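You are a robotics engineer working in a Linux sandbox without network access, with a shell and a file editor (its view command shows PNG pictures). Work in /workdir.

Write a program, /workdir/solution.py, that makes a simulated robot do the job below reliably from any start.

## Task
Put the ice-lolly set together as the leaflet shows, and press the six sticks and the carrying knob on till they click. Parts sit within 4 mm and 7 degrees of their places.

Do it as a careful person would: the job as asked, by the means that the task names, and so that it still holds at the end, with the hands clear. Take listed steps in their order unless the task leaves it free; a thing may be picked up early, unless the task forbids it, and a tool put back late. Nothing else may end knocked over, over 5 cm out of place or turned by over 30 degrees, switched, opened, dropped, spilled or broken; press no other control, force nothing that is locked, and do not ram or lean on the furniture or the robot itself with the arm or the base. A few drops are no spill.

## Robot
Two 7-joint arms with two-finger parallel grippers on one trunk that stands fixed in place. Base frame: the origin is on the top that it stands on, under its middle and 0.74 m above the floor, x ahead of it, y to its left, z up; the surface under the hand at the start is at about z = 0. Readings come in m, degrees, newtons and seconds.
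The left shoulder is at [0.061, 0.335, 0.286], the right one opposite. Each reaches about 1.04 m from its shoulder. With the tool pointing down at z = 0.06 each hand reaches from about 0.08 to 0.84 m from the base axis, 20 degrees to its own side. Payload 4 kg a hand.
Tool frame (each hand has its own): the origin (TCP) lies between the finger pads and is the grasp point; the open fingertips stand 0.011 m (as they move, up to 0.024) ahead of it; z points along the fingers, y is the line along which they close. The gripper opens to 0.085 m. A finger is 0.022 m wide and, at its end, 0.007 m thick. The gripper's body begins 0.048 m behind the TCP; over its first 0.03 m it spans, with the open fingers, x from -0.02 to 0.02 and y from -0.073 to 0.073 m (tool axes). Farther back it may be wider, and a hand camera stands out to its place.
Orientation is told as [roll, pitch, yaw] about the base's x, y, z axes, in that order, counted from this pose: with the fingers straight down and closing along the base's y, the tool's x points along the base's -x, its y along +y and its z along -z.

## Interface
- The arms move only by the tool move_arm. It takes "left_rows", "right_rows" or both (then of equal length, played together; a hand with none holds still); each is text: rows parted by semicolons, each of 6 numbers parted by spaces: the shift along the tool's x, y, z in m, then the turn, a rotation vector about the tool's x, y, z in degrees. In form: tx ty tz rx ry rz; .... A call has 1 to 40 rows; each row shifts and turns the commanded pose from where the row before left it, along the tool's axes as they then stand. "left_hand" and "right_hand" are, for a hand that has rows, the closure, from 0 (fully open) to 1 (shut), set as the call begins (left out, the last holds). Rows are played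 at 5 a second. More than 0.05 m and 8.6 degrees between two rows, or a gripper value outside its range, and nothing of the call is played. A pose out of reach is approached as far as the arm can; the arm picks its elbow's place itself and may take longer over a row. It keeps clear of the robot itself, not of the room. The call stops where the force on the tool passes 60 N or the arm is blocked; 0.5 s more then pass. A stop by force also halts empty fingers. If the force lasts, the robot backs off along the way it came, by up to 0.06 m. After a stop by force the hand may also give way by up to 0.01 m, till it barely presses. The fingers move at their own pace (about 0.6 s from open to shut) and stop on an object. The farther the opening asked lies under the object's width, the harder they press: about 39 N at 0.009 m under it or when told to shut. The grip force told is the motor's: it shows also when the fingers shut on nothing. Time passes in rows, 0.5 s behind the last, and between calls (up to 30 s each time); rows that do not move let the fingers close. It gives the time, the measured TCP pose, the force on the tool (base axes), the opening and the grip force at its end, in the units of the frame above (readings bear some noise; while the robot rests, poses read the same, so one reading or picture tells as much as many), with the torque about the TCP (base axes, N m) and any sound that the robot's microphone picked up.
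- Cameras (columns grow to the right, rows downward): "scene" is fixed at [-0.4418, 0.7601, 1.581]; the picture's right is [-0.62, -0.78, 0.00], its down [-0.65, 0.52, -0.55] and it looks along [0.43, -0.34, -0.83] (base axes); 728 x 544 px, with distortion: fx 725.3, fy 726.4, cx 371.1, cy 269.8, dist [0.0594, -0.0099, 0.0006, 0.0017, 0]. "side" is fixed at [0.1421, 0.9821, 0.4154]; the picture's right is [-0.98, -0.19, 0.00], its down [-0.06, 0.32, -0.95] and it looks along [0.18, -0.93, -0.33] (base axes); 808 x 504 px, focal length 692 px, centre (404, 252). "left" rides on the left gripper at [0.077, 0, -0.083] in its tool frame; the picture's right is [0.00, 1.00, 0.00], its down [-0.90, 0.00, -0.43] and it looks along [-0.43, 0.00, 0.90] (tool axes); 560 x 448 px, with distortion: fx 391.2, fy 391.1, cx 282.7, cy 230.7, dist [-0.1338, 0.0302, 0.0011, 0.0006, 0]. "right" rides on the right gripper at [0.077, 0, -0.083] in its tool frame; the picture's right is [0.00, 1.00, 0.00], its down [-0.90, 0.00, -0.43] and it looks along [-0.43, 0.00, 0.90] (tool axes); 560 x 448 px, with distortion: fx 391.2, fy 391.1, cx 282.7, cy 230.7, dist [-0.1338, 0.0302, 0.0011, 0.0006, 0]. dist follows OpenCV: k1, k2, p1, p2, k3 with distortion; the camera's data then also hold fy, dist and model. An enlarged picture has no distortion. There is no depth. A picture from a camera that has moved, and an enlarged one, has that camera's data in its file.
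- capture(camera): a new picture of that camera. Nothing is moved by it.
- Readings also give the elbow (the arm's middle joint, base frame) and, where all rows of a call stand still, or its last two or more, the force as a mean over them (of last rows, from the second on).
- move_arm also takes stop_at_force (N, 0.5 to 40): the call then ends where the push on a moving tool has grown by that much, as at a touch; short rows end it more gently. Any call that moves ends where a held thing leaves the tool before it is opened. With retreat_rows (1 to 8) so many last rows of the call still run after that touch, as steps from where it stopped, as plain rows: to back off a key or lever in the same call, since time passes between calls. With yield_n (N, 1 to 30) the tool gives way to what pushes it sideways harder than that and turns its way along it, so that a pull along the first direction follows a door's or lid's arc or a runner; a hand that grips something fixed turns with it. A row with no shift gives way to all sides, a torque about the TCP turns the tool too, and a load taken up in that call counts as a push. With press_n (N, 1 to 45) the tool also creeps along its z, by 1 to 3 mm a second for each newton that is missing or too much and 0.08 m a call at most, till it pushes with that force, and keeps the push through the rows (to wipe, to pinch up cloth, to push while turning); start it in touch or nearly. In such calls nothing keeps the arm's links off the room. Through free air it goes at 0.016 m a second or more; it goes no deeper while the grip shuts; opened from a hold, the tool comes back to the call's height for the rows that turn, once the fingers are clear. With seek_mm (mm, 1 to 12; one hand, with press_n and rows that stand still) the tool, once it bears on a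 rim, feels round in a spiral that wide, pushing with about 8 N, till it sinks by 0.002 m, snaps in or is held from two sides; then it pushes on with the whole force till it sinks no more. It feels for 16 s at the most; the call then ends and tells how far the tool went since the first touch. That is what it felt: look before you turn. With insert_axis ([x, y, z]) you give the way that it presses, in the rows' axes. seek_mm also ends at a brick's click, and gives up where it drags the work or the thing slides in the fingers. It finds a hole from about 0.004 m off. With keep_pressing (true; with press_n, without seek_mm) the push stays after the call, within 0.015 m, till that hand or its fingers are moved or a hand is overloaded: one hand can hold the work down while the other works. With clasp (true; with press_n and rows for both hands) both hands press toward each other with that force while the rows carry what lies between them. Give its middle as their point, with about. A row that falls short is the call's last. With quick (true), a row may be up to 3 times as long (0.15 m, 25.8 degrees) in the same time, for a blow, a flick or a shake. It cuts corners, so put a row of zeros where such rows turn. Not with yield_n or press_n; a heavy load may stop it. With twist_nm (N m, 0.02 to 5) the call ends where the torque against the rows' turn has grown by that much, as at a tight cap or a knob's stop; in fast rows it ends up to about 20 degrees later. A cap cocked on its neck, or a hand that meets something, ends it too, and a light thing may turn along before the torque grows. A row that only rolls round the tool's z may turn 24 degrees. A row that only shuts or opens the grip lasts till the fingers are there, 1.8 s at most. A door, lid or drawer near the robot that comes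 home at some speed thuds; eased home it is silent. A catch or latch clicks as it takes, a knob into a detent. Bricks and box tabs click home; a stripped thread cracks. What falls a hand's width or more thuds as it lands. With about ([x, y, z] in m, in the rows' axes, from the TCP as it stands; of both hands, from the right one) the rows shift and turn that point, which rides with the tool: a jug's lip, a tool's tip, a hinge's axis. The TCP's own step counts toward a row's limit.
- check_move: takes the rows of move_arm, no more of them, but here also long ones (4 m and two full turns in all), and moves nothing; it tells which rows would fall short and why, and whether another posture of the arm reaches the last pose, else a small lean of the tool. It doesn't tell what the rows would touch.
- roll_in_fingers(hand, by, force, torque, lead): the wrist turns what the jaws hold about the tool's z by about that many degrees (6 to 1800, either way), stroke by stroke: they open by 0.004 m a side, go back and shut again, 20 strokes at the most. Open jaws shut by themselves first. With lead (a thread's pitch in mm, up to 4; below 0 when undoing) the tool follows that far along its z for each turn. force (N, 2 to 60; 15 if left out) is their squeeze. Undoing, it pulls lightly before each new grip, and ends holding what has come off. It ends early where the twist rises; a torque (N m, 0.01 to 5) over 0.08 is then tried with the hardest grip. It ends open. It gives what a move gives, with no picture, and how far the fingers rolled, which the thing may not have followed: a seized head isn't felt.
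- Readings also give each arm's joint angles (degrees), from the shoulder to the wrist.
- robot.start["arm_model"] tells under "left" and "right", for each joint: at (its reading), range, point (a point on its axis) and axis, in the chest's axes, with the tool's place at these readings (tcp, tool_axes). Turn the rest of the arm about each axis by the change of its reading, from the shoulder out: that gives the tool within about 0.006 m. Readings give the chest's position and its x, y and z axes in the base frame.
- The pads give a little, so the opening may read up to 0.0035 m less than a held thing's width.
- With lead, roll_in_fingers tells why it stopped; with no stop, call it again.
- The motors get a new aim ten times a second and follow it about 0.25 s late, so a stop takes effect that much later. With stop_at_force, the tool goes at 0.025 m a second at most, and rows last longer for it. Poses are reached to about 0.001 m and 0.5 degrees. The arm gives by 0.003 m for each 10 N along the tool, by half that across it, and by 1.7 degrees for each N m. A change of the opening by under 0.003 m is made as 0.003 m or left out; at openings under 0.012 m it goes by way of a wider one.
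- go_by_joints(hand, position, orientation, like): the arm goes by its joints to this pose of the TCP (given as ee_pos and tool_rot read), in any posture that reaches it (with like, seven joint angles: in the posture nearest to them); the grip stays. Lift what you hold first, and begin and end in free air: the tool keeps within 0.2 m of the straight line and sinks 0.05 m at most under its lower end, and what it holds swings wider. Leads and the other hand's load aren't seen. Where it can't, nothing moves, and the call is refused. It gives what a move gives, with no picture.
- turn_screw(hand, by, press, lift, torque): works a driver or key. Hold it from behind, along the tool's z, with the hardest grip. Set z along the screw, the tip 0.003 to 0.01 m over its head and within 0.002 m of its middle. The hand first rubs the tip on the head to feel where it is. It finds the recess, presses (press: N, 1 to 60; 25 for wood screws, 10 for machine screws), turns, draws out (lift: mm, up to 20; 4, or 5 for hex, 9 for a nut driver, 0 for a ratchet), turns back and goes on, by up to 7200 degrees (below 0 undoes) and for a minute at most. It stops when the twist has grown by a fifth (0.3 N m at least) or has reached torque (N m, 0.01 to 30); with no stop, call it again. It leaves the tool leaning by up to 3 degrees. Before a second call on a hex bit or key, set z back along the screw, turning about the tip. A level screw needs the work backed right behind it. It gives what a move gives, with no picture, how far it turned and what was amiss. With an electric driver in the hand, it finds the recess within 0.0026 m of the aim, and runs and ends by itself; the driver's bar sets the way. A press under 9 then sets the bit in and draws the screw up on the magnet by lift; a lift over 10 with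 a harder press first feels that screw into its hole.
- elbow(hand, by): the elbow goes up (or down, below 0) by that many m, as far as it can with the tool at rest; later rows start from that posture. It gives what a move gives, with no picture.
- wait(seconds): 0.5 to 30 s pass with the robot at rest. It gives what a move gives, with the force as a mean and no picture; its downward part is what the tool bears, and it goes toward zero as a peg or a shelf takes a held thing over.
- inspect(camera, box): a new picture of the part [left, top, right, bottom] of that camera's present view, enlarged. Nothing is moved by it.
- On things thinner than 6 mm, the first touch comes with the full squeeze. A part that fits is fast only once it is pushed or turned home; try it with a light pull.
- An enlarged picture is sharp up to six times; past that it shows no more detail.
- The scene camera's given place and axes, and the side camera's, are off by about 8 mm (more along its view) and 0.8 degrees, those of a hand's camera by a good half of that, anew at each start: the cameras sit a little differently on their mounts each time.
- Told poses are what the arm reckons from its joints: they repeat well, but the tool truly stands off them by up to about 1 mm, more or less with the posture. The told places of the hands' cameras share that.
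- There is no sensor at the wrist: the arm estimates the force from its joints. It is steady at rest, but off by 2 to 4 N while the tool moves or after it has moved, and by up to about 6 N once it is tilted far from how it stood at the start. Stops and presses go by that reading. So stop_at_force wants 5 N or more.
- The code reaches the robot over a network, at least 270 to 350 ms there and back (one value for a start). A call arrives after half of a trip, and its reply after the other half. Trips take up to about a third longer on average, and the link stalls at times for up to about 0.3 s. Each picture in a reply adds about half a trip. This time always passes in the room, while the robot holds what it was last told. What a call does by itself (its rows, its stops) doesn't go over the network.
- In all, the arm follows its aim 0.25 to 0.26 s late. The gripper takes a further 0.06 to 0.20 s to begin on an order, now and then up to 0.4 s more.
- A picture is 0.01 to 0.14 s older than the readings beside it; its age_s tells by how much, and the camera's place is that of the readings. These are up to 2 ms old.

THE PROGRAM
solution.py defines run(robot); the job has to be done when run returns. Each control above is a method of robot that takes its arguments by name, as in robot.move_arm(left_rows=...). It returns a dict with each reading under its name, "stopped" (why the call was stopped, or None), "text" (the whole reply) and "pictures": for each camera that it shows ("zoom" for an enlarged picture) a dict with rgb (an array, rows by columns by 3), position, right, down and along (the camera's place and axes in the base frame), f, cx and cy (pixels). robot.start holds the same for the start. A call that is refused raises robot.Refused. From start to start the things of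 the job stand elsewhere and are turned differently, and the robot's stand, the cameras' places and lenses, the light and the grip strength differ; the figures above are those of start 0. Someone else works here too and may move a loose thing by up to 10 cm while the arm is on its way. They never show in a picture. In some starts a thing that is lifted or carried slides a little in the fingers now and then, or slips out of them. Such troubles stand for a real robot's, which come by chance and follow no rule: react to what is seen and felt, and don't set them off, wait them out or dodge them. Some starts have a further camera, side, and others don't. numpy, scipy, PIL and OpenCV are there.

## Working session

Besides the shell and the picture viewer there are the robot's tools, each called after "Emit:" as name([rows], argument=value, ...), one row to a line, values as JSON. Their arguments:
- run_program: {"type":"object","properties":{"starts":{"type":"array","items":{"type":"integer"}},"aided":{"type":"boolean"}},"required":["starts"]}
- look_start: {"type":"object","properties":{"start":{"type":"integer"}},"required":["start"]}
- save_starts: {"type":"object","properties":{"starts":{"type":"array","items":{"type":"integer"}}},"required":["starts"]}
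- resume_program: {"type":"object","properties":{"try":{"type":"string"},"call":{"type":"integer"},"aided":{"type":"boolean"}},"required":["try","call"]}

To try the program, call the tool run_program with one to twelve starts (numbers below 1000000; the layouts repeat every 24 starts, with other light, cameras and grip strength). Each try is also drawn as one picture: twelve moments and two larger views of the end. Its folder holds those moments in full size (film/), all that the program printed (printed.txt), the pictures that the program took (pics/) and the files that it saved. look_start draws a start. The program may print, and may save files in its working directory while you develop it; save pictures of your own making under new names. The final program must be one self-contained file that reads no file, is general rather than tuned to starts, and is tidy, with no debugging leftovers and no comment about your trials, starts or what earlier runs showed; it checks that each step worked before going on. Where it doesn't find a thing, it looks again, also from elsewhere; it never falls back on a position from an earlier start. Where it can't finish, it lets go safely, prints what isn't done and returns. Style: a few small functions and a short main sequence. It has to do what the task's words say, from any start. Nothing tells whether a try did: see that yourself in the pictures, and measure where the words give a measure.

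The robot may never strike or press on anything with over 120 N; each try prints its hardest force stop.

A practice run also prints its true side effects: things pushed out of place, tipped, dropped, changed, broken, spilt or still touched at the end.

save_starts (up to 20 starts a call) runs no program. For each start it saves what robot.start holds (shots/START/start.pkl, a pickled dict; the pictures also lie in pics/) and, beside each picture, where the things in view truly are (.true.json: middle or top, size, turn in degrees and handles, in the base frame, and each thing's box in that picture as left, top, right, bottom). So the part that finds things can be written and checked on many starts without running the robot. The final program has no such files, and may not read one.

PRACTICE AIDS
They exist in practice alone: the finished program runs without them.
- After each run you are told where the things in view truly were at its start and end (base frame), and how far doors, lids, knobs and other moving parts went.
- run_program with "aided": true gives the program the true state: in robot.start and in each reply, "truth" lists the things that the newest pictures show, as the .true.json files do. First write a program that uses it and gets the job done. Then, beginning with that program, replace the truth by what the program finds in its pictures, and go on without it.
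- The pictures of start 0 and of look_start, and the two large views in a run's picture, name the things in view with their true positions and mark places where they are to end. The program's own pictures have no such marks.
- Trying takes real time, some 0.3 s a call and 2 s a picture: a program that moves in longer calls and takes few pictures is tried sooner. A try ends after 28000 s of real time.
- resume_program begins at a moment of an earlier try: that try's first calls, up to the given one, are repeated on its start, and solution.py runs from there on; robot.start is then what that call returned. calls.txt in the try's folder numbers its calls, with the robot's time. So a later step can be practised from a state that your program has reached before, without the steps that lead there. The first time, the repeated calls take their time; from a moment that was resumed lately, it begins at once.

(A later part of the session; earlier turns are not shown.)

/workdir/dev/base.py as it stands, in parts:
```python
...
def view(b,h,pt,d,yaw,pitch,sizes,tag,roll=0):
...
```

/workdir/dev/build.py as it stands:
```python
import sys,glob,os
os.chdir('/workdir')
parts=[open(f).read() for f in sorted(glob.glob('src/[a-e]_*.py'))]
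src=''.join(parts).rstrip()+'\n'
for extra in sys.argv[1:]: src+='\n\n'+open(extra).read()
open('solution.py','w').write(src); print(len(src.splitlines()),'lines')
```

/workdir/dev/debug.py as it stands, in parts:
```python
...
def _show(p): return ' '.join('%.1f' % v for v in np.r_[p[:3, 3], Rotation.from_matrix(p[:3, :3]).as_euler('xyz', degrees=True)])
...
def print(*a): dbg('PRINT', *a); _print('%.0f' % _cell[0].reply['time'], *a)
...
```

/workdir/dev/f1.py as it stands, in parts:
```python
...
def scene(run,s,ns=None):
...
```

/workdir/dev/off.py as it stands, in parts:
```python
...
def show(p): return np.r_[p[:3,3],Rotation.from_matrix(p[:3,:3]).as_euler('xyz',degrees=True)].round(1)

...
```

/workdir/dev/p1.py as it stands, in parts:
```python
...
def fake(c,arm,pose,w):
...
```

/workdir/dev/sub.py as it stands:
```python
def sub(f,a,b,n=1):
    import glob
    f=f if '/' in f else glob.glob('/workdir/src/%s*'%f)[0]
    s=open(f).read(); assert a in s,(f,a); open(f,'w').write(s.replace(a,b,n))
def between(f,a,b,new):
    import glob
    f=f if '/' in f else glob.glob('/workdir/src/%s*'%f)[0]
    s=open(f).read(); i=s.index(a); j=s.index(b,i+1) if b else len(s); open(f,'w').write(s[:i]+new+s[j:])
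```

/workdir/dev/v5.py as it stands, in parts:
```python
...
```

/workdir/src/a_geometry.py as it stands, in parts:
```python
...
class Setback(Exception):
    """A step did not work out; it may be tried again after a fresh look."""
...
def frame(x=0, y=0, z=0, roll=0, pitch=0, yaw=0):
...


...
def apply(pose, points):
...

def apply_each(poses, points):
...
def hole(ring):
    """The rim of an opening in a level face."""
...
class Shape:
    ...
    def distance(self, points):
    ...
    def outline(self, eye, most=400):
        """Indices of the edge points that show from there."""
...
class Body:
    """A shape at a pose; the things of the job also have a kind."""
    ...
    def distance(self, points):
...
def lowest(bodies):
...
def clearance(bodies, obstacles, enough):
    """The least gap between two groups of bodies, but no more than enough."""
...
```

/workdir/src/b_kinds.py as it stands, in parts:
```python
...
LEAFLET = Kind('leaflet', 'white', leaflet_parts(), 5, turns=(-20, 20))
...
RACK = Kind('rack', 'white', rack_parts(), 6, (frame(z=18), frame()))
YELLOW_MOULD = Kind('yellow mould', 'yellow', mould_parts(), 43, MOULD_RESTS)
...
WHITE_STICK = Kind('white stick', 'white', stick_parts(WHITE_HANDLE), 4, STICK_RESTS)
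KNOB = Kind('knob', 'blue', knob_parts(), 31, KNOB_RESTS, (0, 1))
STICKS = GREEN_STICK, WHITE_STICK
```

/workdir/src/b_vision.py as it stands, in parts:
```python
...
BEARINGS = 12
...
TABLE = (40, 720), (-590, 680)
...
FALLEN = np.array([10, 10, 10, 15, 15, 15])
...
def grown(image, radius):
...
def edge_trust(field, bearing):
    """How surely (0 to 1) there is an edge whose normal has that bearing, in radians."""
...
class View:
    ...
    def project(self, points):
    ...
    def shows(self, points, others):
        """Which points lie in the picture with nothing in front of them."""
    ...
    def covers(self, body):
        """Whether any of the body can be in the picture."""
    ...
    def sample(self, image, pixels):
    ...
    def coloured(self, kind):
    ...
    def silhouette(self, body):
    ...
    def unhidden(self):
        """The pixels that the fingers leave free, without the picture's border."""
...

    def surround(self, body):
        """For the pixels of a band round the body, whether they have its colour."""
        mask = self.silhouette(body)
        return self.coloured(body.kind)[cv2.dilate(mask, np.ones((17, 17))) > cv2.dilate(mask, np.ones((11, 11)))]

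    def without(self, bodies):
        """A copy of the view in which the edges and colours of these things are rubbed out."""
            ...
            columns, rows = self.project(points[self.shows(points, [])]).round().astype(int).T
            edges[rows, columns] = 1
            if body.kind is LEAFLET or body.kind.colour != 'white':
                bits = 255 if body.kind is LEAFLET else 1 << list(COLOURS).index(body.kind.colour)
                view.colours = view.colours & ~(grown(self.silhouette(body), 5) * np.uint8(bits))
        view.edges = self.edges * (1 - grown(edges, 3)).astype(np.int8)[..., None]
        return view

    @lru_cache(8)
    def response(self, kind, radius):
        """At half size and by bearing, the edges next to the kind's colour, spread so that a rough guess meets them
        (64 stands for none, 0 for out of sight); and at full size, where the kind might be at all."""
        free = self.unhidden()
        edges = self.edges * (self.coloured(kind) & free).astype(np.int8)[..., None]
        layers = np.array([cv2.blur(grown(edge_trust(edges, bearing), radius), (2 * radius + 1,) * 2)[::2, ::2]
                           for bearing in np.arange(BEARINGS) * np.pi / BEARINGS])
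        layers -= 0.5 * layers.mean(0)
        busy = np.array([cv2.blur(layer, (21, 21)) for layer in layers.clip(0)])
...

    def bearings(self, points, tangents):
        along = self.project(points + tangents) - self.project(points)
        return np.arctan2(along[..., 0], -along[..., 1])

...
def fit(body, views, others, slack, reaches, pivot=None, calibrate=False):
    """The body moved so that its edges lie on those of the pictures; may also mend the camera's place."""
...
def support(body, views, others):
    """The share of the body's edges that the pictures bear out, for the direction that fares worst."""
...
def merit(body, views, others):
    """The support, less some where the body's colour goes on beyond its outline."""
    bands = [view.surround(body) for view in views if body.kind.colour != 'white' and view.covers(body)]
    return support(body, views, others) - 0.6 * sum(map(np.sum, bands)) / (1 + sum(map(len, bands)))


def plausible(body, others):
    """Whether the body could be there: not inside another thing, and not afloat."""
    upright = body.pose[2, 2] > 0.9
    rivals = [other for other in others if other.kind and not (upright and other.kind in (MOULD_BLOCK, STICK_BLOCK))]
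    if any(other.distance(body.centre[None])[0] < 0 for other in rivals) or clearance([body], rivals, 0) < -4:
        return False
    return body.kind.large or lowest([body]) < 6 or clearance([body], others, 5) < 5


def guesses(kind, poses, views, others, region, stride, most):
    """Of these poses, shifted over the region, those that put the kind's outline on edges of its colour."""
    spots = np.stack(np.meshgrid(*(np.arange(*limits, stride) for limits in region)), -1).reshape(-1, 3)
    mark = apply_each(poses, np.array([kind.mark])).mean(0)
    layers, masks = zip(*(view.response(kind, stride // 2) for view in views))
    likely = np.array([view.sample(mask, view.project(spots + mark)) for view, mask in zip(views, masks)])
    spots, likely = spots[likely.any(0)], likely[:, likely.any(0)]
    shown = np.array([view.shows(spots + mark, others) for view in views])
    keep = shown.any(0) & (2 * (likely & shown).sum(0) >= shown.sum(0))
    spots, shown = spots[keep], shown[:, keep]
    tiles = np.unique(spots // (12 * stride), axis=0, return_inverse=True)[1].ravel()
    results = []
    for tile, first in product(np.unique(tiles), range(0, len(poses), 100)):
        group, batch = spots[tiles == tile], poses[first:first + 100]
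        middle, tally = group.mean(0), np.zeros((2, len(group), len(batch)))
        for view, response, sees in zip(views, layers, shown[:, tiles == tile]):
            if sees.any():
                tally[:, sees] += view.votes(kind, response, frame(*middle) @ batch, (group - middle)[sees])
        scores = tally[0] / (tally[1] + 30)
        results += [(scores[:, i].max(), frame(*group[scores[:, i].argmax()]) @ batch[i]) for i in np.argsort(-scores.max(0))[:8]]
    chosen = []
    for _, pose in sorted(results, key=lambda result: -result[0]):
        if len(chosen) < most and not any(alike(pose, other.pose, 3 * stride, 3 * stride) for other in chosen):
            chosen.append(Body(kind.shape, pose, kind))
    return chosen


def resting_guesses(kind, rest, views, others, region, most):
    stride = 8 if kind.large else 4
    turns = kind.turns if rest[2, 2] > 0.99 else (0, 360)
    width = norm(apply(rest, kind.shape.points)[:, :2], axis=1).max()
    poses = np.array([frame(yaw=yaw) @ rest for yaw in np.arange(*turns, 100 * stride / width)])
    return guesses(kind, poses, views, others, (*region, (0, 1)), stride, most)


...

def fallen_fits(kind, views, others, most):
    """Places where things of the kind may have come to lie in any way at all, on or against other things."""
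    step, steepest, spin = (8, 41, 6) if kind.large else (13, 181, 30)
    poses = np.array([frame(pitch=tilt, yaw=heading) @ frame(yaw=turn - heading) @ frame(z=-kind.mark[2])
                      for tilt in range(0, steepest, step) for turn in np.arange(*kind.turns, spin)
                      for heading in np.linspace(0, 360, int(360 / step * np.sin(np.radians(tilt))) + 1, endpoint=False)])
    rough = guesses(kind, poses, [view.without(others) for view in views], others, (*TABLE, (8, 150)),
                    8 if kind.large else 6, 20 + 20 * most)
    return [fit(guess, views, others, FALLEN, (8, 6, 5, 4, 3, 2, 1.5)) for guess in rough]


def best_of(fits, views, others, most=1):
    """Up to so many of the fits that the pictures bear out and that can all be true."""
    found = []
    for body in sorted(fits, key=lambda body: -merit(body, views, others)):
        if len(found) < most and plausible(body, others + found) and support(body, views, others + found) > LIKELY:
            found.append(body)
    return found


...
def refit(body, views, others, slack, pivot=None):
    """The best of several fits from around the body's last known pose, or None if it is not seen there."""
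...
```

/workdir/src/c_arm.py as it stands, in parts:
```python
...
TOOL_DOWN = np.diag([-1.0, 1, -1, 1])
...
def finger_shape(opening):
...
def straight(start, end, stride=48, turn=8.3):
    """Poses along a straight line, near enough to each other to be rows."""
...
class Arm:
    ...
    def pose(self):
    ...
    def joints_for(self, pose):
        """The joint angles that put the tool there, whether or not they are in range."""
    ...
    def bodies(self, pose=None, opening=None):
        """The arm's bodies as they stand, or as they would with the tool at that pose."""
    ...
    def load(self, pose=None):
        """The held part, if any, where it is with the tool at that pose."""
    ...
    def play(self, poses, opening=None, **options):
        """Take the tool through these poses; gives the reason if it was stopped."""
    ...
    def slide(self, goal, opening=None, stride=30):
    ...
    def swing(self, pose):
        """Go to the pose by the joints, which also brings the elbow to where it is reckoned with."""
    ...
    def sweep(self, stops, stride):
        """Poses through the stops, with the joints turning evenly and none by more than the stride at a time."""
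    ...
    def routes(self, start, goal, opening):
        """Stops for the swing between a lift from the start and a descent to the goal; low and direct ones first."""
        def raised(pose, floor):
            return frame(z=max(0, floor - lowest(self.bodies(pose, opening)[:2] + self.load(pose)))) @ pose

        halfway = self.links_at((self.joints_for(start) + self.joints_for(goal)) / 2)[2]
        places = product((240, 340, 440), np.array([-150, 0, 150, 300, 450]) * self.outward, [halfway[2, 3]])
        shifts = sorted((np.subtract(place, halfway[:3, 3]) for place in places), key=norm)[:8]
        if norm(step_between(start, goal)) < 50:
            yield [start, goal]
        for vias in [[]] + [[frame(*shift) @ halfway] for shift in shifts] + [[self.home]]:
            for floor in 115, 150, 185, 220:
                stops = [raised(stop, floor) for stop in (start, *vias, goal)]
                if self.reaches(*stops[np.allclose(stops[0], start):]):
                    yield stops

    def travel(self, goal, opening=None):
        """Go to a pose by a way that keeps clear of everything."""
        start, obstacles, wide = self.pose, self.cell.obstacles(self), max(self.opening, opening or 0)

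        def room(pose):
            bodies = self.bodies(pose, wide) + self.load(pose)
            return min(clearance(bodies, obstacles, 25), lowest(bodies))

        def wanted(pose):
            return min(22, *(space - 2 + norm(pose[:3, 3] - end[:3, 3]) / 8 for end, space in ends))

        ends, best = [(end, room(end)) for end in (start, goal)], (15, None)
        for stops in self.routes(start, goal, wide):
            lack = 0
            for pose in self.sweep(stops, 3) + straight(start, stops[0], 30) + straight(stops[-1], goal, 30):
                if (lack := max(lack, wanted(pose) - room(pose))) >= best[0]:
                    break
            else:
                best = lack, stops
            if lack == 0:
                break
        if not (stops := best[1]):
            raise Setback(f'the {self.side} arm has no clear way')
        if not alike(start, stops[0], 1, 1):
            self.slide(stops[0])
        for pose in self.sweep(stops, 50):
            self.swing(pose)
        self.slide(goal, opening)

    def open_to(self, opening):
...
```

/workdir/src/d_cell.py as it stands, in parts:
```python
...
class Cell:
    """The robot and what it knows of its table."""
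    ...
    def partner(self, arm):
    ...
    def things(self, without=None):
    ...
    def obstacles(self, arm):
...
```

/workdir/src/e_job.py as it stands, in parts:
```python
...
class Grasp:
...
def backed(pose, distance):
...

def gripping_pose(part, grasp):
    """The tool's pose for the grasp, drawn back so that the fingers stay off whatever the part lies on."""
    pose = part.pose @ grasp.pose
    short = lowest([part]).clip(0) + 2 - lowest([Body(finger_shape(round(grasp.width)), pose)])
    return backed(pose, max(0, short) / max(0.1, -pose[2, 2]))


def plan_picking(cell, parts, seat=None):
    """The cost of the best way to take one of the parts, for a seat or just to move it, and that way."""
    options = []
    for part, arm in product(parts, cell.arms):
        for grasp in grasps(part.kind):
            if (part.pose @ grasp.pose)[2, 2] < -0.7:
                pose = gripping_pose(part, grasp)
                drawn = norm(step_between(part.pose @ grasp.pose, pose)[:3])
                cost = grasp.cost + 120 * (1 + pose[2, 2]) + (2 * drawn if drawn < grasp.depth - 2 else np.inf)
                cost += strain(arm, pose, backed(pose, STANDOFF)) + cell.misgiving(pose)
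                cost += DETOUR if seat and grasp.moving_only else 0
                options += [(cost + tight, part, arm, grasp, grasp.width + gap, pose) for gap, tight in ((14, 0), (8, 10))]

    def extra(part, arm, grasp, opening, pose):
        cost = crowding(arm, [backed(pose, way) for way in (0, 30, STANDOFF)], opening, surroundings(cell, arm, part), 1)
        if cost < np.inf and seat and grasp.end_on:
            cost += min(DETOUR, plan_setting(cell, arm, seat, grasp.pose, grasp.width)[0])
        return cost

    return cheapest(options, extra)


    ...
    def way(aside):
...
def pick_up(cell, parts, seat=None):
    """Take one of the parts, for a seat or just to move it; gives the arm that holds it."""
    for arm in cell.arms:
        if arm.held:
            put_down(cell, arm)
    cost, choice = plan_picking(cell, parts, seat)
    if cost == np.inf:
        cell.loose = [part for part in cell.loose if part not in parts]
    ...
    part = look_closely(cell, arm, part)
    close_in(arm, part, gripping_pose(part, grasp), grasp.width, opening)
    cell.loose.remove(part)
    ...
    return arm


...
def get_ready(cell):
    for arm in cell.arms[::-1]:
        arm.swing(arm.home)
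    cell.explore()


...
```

```bash
cd /workdir; export OMP_NUM_THREADS=1 OPENBLAS_NUM_THREADS=1; python3 - <<'E'
import sys; sys.path.insert(0,'dev')
from sub import *
between('b_v', "    @lru_cache(8)\n    def response", "    def bearings(", '''    def edges_of(self, kind, count):
        """For so many bearings, how surely each pixel lies on such an edge next to the kind's colour."""
        edges = self.edges * (self.coloured(kind) & self.unhidden()).astype(np.int8)[..., None]
        return [edge_trust(edges, bearing) for bearing in np.arange(count) * np.pi / count]

    def clutter(self, kind):
        """For each pixel, how dense such edges are round it, where they run more than one way."""
        layers = np.array([cv2.blur(layer, (45, 45)) for layer in self.edges_of(kind, 4)])
        return np.sqrt(np.minimum(layers, np.roll(layers, 2, 0)).sum(0).clip(0))

    @lru_cache(8)
    def response(self, kind, radius):
        """Such edges at half size, spread so that a rough guess meets them (64 stands for none, 0 for out of sight);
        and at full size, where the kind might be at all."""
        layers = np.array([cv2.blur(grown(layer, radius), (2 * radius + 1,) * 2)[::2, ::2]
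                           for layer in self.edges_of(kind, BEARINGS)])
        layers -= 0.5 * layers.mean(0)
        busy = np.array([cv2.blur(layer, (21, 21)) for layer in layers.clip(0)])
        both_ways = np.minimum(busy, np.roll(busy, BEARINGS // 2, 0)).max(0) > 0.025
        likely = both_ways.repeat(2, 0).repeat(2, 1) if kind in (RACK, WHITE_STICK) else grown(self.coloured(kind), 4)
        return (64.5 + 100 * layers).astype(np.uint8) * self.unhidden()[::2, ::2], likely > 0

''')
between('b_v', "def guesses(", "    tiles = np.unique(spots", '''def grid(region, stride):
    return np.stack(np.meshgrid(*(np.arange(*limits, stride) for limits in region)), -1).reshape(-1, 3)


def guesses(kind, poses, spots, views, others, stride, most):
    """Of these poses, shifted to these spots, those that put the kind's outline on edges of its colour."""
    marks = spots + apply_each(poses, np.array([kind.mark])).mean(0)
    layers, masks = zip(*(view.response(kind, stride // 2) for view in views))
    shown = np.array([view.shows(marks, others) for view in views])
    likely = shown & [view.sample(mask, view.project(marks)) for view, mask in zip(views, masks)]
    keep = likely.any(0) & (2 * likely.sum(0) >= shown.sum(0))
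    spots, shown = spots[keep], shown[:, keep]
''')
sub('b_v', "guesses(kind, poses, views, others, (*region, (0, 1)), stride, most)", "guesses(kind, poses, grid((*region, (0, 1)), stride), views, others, stride, most)")
between('b_v', "def fallen_fits(", "def best_of(", '''def suspect_spots(kind, views, others, stride):
    """The places above the table round which the pictures agree most on edges of the kind's colour."""
    spots = grid((*TABLE, (8, 150)), stride)
    signs = np.array([view.sample(view.clutter(kind), view.project(spots)) for view in views])
    index = np.argsort(-signs.max(0))[:100000]
    shown = np.concatenate([[view.shows(spots[some], others) for view in views] for some in np.array_split(index, 8)], 1)
    evidence = (signs[:, index] * shown).sum(0) / (shown.sum(0) + 0.5)
    return spots[index[np.argsort(-evidence)[:2500]]]


def fallen_fits(kind, views, others, most):
    """Places where things of the kind may have come to lie in any way at all, on or against other things."""
    stride, step, steepest, spin = (8, 8, 41, 6) if kind.large else (6, 13, 181, 30)
    poses = np.array([frame(pitch=tilt, yaw=heading) @ frame(yaw=turn - heading) @ frame(z=-kind.mark[2])
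                      for tilt in range(0, steepest, step) for turn in np.arange(*kind.turns, spin)
                      for heading in np.linspace(0, 360, int(360 / step * np.sin(np.radians(tilt))) + 1, endpoint=False)])
    rubbed = [view.without(others) for view in views]
    rough = guesses(kind, poses, suspect_spots(kind, rubbed, others, stride), rubbed, others, stride, 20 + 20 * most)
    return [fit(guess, views, others, FALLEN, (8, 6, 5, 4, 3, 2, 1.5)) for guess in rough]


''')
sub('e_', "        arm.swing(arm.home)\n", "        arm.slide(frame(*(arm.home - arm.pose)[:3, 3]) @ arm.pose)\n        arm.swing(arm.home)\n")
E
(timeout 570 python3 dev/f1.py 13 a 1 2 3 0 & timeout 570 python3 dev/f1.py 13 b 5 6 7; wait)
```

```text
1 70s 257MB yellow  e1 s0.50 m0.47 t85/85; pink mo e1 s0.64 m0.64 t87/86; **knob e41 s0.39 m0.34 t178/3; green s e2 s0.49 m0.49 t103/102; white s e1 s0.63 m0.63 t104/103; MISSED knob [ 387. -120.   50.] t3
5 74s 229MB yellow  e5 s0.62 m0.62 t1/0; **yellow  e15 s0.27 m0.16 t86/82; pink mo e2 s0.56 m0.56 t86/87; knob e2 s0.59 m0.59 t132/132; green s e2 s0.45 m0.45 t114/114; white s e1 s0.59 m0.59 t104/103; MISSED yellow mould [247. 386.  45.] t82
2 75s 305MB yellow  e2 s0.59 m0.56 t87/86; pink mo e2 s0.49 m0.49 t84/83; knob e3 s0.35 m-0.22 t83/83; green s e2 s0.42 m0.34 t102/102; green s e0 s0.35 m0.23 t102/102; white s e2 s0.55 m0.55 t91/90
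6 75s 310MB yellow  e1 s0.45 m0.45 t65/65; pink mo e0 s0.58 m0.58 t86/86; pink mo e1 s0.48 m0.47 t83/83; knob e1 s0.40 m0.40 t83/83; green s e2 s0.52 m0.43 t61/61; white s e1 s0.51 m0.51 t103/103
3 70s 305MB green s e5 s0.49 m0.49 t103/102; yellow  e2 s0.29 m0.23 t82/80; pink mo e1 s0.62 m0.62 t87/86; knob e5 s0.48 m0.48 t85/83; green s e1 s0.40 m0.40 t105/104; white s e1 s0.61 m0.61 t96/96
7 76s 310MB yellow  e1 s0.61 m0.61 t83/81; pink mo e2 s0.56 m0.50 t81/80; green s e1 s0.52 m0.52 t78/78; **white s e319 s0.29 m0.29 t57/78; MISSED white stick [419. 272.  48.] t78; MISSED knob [409. -56.  17.] t74
0 81s 305MB yellow  e2 s0.64 m0.56 t83/83; pink mo e1 s0.62 m0.62 t87/86; knob e1 s0.43 m0.40 t83/83; green s e0 s0.48 m0.48 t104/102; **white s e253 s0.36 m0.36 t72/103; MISSED white stick [614. -95.  18.] t103
```

```bash
cd /workdir; python3 - <<'E'
import cv2,numpy as np
a=cv2.imread('v/a.png');b=cv2.imread('v/b.png'); w=max(a.shape[1],b.shape[1]); P=lambda x:np.pad(x,((0,0),(0,w-x.shape[1]),(0,0)))
cv2.imwrite('v/c.png',np.vstack([P(a),P(b)]))
E
```

```text
(no output)
```

View /workdir/v/c.png

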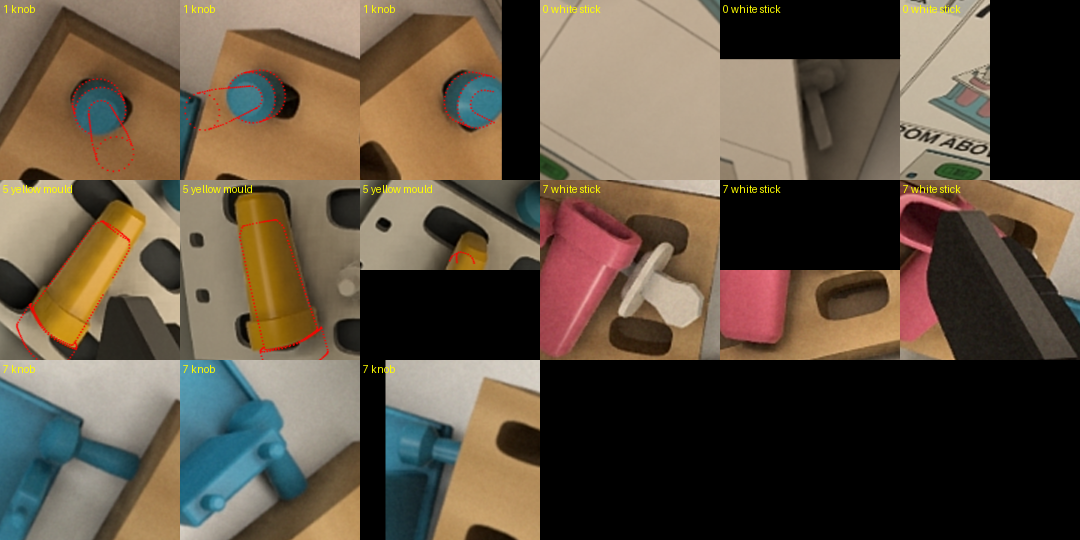

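```bash
cd /workdir; export OMP_NUM_THREADS=1 OPENBLAS_NUM_THREADS=1; cat > dev/f2.py <<'E'
from f1 import *
for s,k,p in ((5,YELLOW_MOULD,(247,386,45)),(7,KNOB,(409,-56,17)),(1,KNOB,(387,-120,50)),(3,YELLOW_MOULD,(424,318,56)),(2,KNOB,(347,125,20))):
    c,vs,T=scene(13,s); o=c.things(); F=fallen_fits(k,vs,o,1)
    for b in sorted(F,key=lambda b:norm(b.centre-p))[:2]+sorted(F,key=lambda b:-merit(b,vs,o))[:1]: print(s,k.name,'e%.0f s%.2f m%.2f'%(norm(b.centre-p),support(b,vs,o),merit(b,vs,o)),plausible(b,o),round(clearance([b],o,9),1),show(b.pose))
E
sed -i 's/knob_parts(), 31, KNOB_RESTS/knob_parts(), 50, KNOB_RESTS/' src/b_kinds.py; python3 dev/f2.py
```

```text
5 yellow mould e13 s0.10 m-0.04 False -5.9 [ 276.9  380.3   61.4 -132.5   65.2   47.6]
5 yellow mould e15 s0.25 m0.15 True -3.0 [275.  386.4  41.2  50.9 -85.9 -50.2]
5 yellow mould e110 s0.22 m0.16 False 9 [ 261.9  312.2  177.7 -149.8   11.2    8.6]
7 knob e4 s0.13 m-0.11 True 0.3 [406.5 -29.5  35.4 117.3  -1.2   7.3]
7 knob e5 s0.10 m-0.17 True 3.1 [418.5 -49.4  49.7 157.3  -7.4 -60.2]
7 knob e110 s0.19 m0.05 False 9 [ 440.3  -52.9  153.9  168.7  -12.5 -119.7]
1 knob e1 s0.66 m0.66 True -29.8 [ 387.1 -120.3   18.5    2.1   -0.    -1.6]
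1 knob e4 s0.55 m0.55 True -30.4 [ 381.3 -122.9   18.5   -1.     5.9   -2.6]
1 knob e1 s0.66 m0.66 True -29.8 [ 387.1 -120.3   18.5    2.1   -0.    -1.6]
3 yellow mould e2 s0.29 m0.22 True -0.9 [445.2 355.9  52.2  74.5 -58.8 -16.6]
3 yellow mould e2 s0.43 m0.38 False -4.1 [444.5 356.1  47.4  30.9 -79.8  29.1]
3 yellow mould e2 s0.43 m0.38 False -4.1 [444.5 356.1  47.4  30.9 -79.8  29.1]
```

```bash
cd /workdir; export OMP_NUM_THREADS=1 OPENBLAS_NUM_THREADS=1; python3 - <<'E'
import sys; sys.path.insert(0,'dev')
from sub import *
between('b_v', "    def surround(", "    def edges_of(", '''    def surround(self, body, others):
        """For the pixels of a band round the body, whether they have its colour where no other thing explains that."""
        mask = self.silhouette(body)
        band = cv2.dilate(mask, np.ones((17, 17))) > cv2.dilate(mask, np.ones((11, 11)))
        for other in others:
            if other.kind and (other.kind is LEAFLET or other.kind.colour == body.kind.colour) and self.covers(other):
                band &= cv2.dilate(self.silhouette(other), np.ones((9, 9))) == 0
        return self.coloured(body.kind)[band]

    def without(self, bodies):
        """A copy of the view in which the edges of these things, and the leaflet's print, are rubbed out."""
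        view, known = copy(self), np.zeros(self.size[::-1], np.uint8)
        for body in filter(self.covers, bodies):
            points = apply(body.pose, body.shape.points[body.shape.outline(apply(inv(body.pose), self.eye), 4000)])
            columns, rows = self.project(points[self.shows(points, [])]).round().astype(int).T
            known[rows, columns] = 1
            known |= self.silhouette(body) * (body.kind is LEAFLET)
        view.edges = self.edges * (1 - grown(known, 3)).astype(np.int8)[..., None]
        return view

''')
sub('b_v', "view.surround(body) for", "view.surround(body, others) for")
between('b_v', "def plausible(", "def grid(", '''def plausible(body, others):
    """Whether the body could be there: not afloat, and not deep in another thing unless it stands in a hole."""
    rivals, height = [other for other in others if other.kind], lowest([body])
    if height < -5 or any(other.distance(apply(body.pose, [body.kind.mark]))[0] < 0 for other in rivals):
        return False
    if abs(body.pose[2, 2]) < 0.8 and clearance([body], rivals, 0) < -7:
        return False
    return height < 6 or clearance([body], others, 5) < 5 or body.kind.large


''')
sub('b_v', '''    return [fit(guess, views, others, FALLEN, (8, 6, 5, 4, 3, 2, 1.5)) for guess in rough]
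''', '''    fits = [fit(guess, views, others, FALLEN, (8, 6, 5, 4, 3, 2, 1.5)) for guess in rough]
    fits = sorted((body for body in fits if plausible(body, others)), key=lambda body: -merit(body, views, others))
    return fits + [better for body in fits[:2 + most] if (better := refit(body, views, others, FALLEN))]
''')
E
(timeout 570 python3 dev/f1.py 13 a 1 2 3 & timeout 570 python3 dev/f1.py 13 b 5 6 7; wait)
cat > dev/p4.py <<'E'
from f1 import *
from p1 import fake
c,vs,T=scene(13,1); c.room=room(652,-530); R,L=c.arms
for a in c.arms: fake(c,a,a.home,85)
goal=backed(frame(209.5,-327.9,24.3,0,-.7,127)@TOOL_DOWN,85); ob=c.obstacles(L)
print(L.joints_for(goal).round())
for n,stops in enumerate(L.routes(L.home,goal,85)):
    if n%4==0:
        r=min((round(clearance([b],[o],25)),i,j,k) for k,p in enumerate(L.sweep(stops,6)) for i,b in enumerate(L.bodies(p,85)) for j,o in enumerate(ob)); print(n,[s[:3,3].round() for s in stops],r,len(ob))
print(clearance(L.bodies(goal,85),ob,25))
E
python3 dev/p4.py
```

```text
5 105s 222MB yellow  e5 s0.62 m0.62 t1/0; yellow  e3 s0.44 m0.44 t82/82; pink mo e2 s0.57 m0.57 t93/87; knob e2 s0.60 m0.60 t132/132; green s e2 s0.45 m0.45 t114/114; white s e1 s0.59 m0.59 t104/103
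1 114s 261MB yellow  e1 s0.50 m0.47 t85/85; pink mo e1 s0.64 m0.64 t87/86; knob e1 s0.66 m0.66 t3/3; green s e2 s0.49 m0.49 t103/102; white s e1 s0.63 m0.63 t104/103
6 105s 303MB yellow  e1 s0.45 m0.45 t65/65; pink mo e0 s0.58 m0.58 t86/86; pink mo e1 s0.48 m0.48 t83/83; knob e1 s0.40 m0.40 t83/83; green s e2 s0.52 m0.52 t61/61; white s e1 s0.51 m0.51 t103/103
2 101s 297MB yellow  e2 s0.59 m0.57 t87/86; pink mo e2 s0.49 m0.49 t84/83; knob e3 s0.35 m0.35 t83/83; green s e2 s0.42 m0.42 t102/102; green s e1 s0.37 m0.37 t102/102; white s e2 s0.55 m0.55 t91/90
7 108s 303MB yellow  e1 s0.61 m0.61 t83/81; pink mo e2 s0.56 m0.56 t81/80; knob e0 s0.34 m0.34 t74/74; green s e1 s0.52 m0.52 t78/78; **white s e319 s0.29 m0.29 t56/78; MISSED white stick [419. 272.  48.] t78
3 102s 297MB green s e5 s0.49 m0.49 t103/102; yellow  e5 s0.45 m0.44 t81/80; pink mo e1 s0.63 m0.63 t87/86; knob e5 s0.48 m0.48 t85/83; green s e0 s0.42 m0.42 t105/104; white s e1 s0.61 m0.61 t96/96
[-77.  62.   0.  40.  -0.  79. -24.]
0 [array([330., 510., 270.]), array([ 210., -329.,  126.])] (-15, 1, 21, 17) 25
4 [array([330., 510., 270.]), array([440., 150., 232.]), array([ 210., -329.,  126.])] (-17, 1, 21, 18) 25
8 [array([330., 510., 270.]), array([440.,   0., 232.]), array([ 210., -329.,  126.])] (-18, 1, 21, 18) 25
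12 [array([330., 510., 270.]), array([440., 300., 232.]), array([ 210., -329.,  126.])] (-16, 1, 21, 18) 25
16 [array([330., 510., 270.]), array([340., 150., 232.]), array([ 210., -329.,  126.])] (-13, 1, 21, 22) 25
20 [array([330., 510., 270.]), array([340.,   0., 232.]), array([ 210., -329.,  126.])] (-11, 1, 21, 21) 25
24 [array([330., 510., 270.]), array([340., 300., 232.]), array([ 210., -329.,  126.])] (-16, 1, 21, 19) 25
28 [array([330., 510., 270.]), array([ 440., -150.,  232.]), array([ 210., -329.,  126.])] (-17, 1, 21, 18) 25
32 [array([330., 510., 270.]), array([240., 150., 232.]), array([ 210., -329.,  126.])] (-6, 1, 21, 27) 25
36 [array([330., 510., 270.]), array([330., 510., 270.]), array([ 210., -329.,  126.])] (-15, 1, 21, 18) 25
15.358886756033108
```

```bash
cd /workdir; export OMP_NUM_THREADS=1 OPENBLAS_NUM_THREADS=1; python3 - <<'E'
import sys; sys.path.insert(0,'dev')
from sub import *
sub('c_', "product((240, 340, 440), np.array", "product((190, 270, 350, 440), np.array")
sub('c_', "key=norm)[:8]", "key=norm)")
between('c_', "        def wanted(pose):", "        if not (stops := best[1])", '''        def lack(pose):
            space = room(pose)
            wanted = min(22, *(there - 2 + norm(pose[:3, 3] - end[:3, 3]) / 8 for end, there in ends))
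            return wanted - space if space > min(7, wanted - 2) else np.inf

        ends, best = [(end, room(end)) for end in (start, goal)], (np.inf, None)
        for stops in self.routes(start, goal, wide):
            worst = 0
            for pose in self.sweep(stops, 3) + straight(start, stops[0], 30) + straight(stops[-1], goal, 30):
                if (worst := max(worst, lack(pose))) >= best[0]:
                    break
            else:
                best = worst, stops
            if worst == 0:
                break
''')
between('e_', "def gripping_pose(", "def plan_picking(", '''def gripping_pose(cell, part, grasp):
    """The tool's pose for the grasp, drawn back so that the fingers stay off whatever the part lies on."""
    pose = part.pose @ grasp.pose
    fingers = [Body(finger_shape(round(grasp.width)), pose)]
    space = clearance(fingers, cell.things(part), min(2, lowest(fingers) - lowest([part]).clip(0, 2)))
    return backed(pose, (2 - space) / max(0.1, -pose[2, 2]))


''')
sub('e_', "pose = gripping_pose(part, grasp)", "pose = gripping_pose(cell, part, grasp)")
sub('e_', "gripping_pose(part, grasp), grasp.width", "gripping_pose(cell, part, grasp), grasp.width")
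E
cat > dev/inject.py <<'E'
# dev: lets parts fall now and then
import random as _rd
_st = dict(n=0, left=None); _c2 = Cell.call; _pu = plan_lifting
def plan_lifting(cell, arm):
    if 'plan' not in _st:
        _st['r'] = _rd.Random(int(cell.robot.start['pictures']['scene']['rgb'].sum())); _st['plan'] = _st['r'].sample(range(15), 3)
    if _st['n'] in _st['plan']: _st['left'] = _st['r'].choice([0, 0, 1, 1, 2, 2, 3, 4, 6, 9])
    _st['n'] += 1
    return _pu(cell, arm)
def _c3(s, name, **k):
    r = _c2(s, name, **k); side = k.get('hand') or ('left' if 'left_rows' in k else 'right'); a = s.arms[side == 'left']
    if _st['left'] is not None and a.held and not r['stopped'] and not s.partner(a).held and name != 'wait':
        _st['left'] -= 1
        if _st['left'] < 0:
            _st['left'] = None; dbg('INJECT', a.held.kind.name, _show(a.load()[0].pose))
            w = a.opening; a.open_to(w + 8); a.play([a.pose] * 3); a.open_to(0); raise Setback('injected drop')
    return r
Cell.call = _c3
E
python3 dev/p4.py | tail -1; timeout 500 python3 dev/p1.py
```

```text
15.358886756033108
0 15s 
1 14s gsL w48+14 t1 c3 H 1s
2 13s 
3 13s wsR w9+14 t13 c14 aside10 DOWN(546,-362) 1s
4 13s gsL w9+14 t12 c2 DOWN(579,385) 1s
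5 12s EARLY green stick 65>13 w48.5
6 14s EARLY white stick inf>18 w8.8; ymR w40+8 t11 c2 H 1s; gsR w9+14 t13 c15 aside10 H 1s; wsR w9+14 t12 c17 aside10 H 0s
7 10s 
8 11s 
9 12s gsL w48+14 t2 c4 aside10 H 1s
10 16s wsR w9+14 t13 c30 DOWN(546,-362) 1s
11 20s gsR w9+14 t11 c30 DOWN(261,-406) 1s
```

```bash
cd /workdir; python3 dev/build.py dev/debug.py dev/inject.py
```

```text
1544 lines
```

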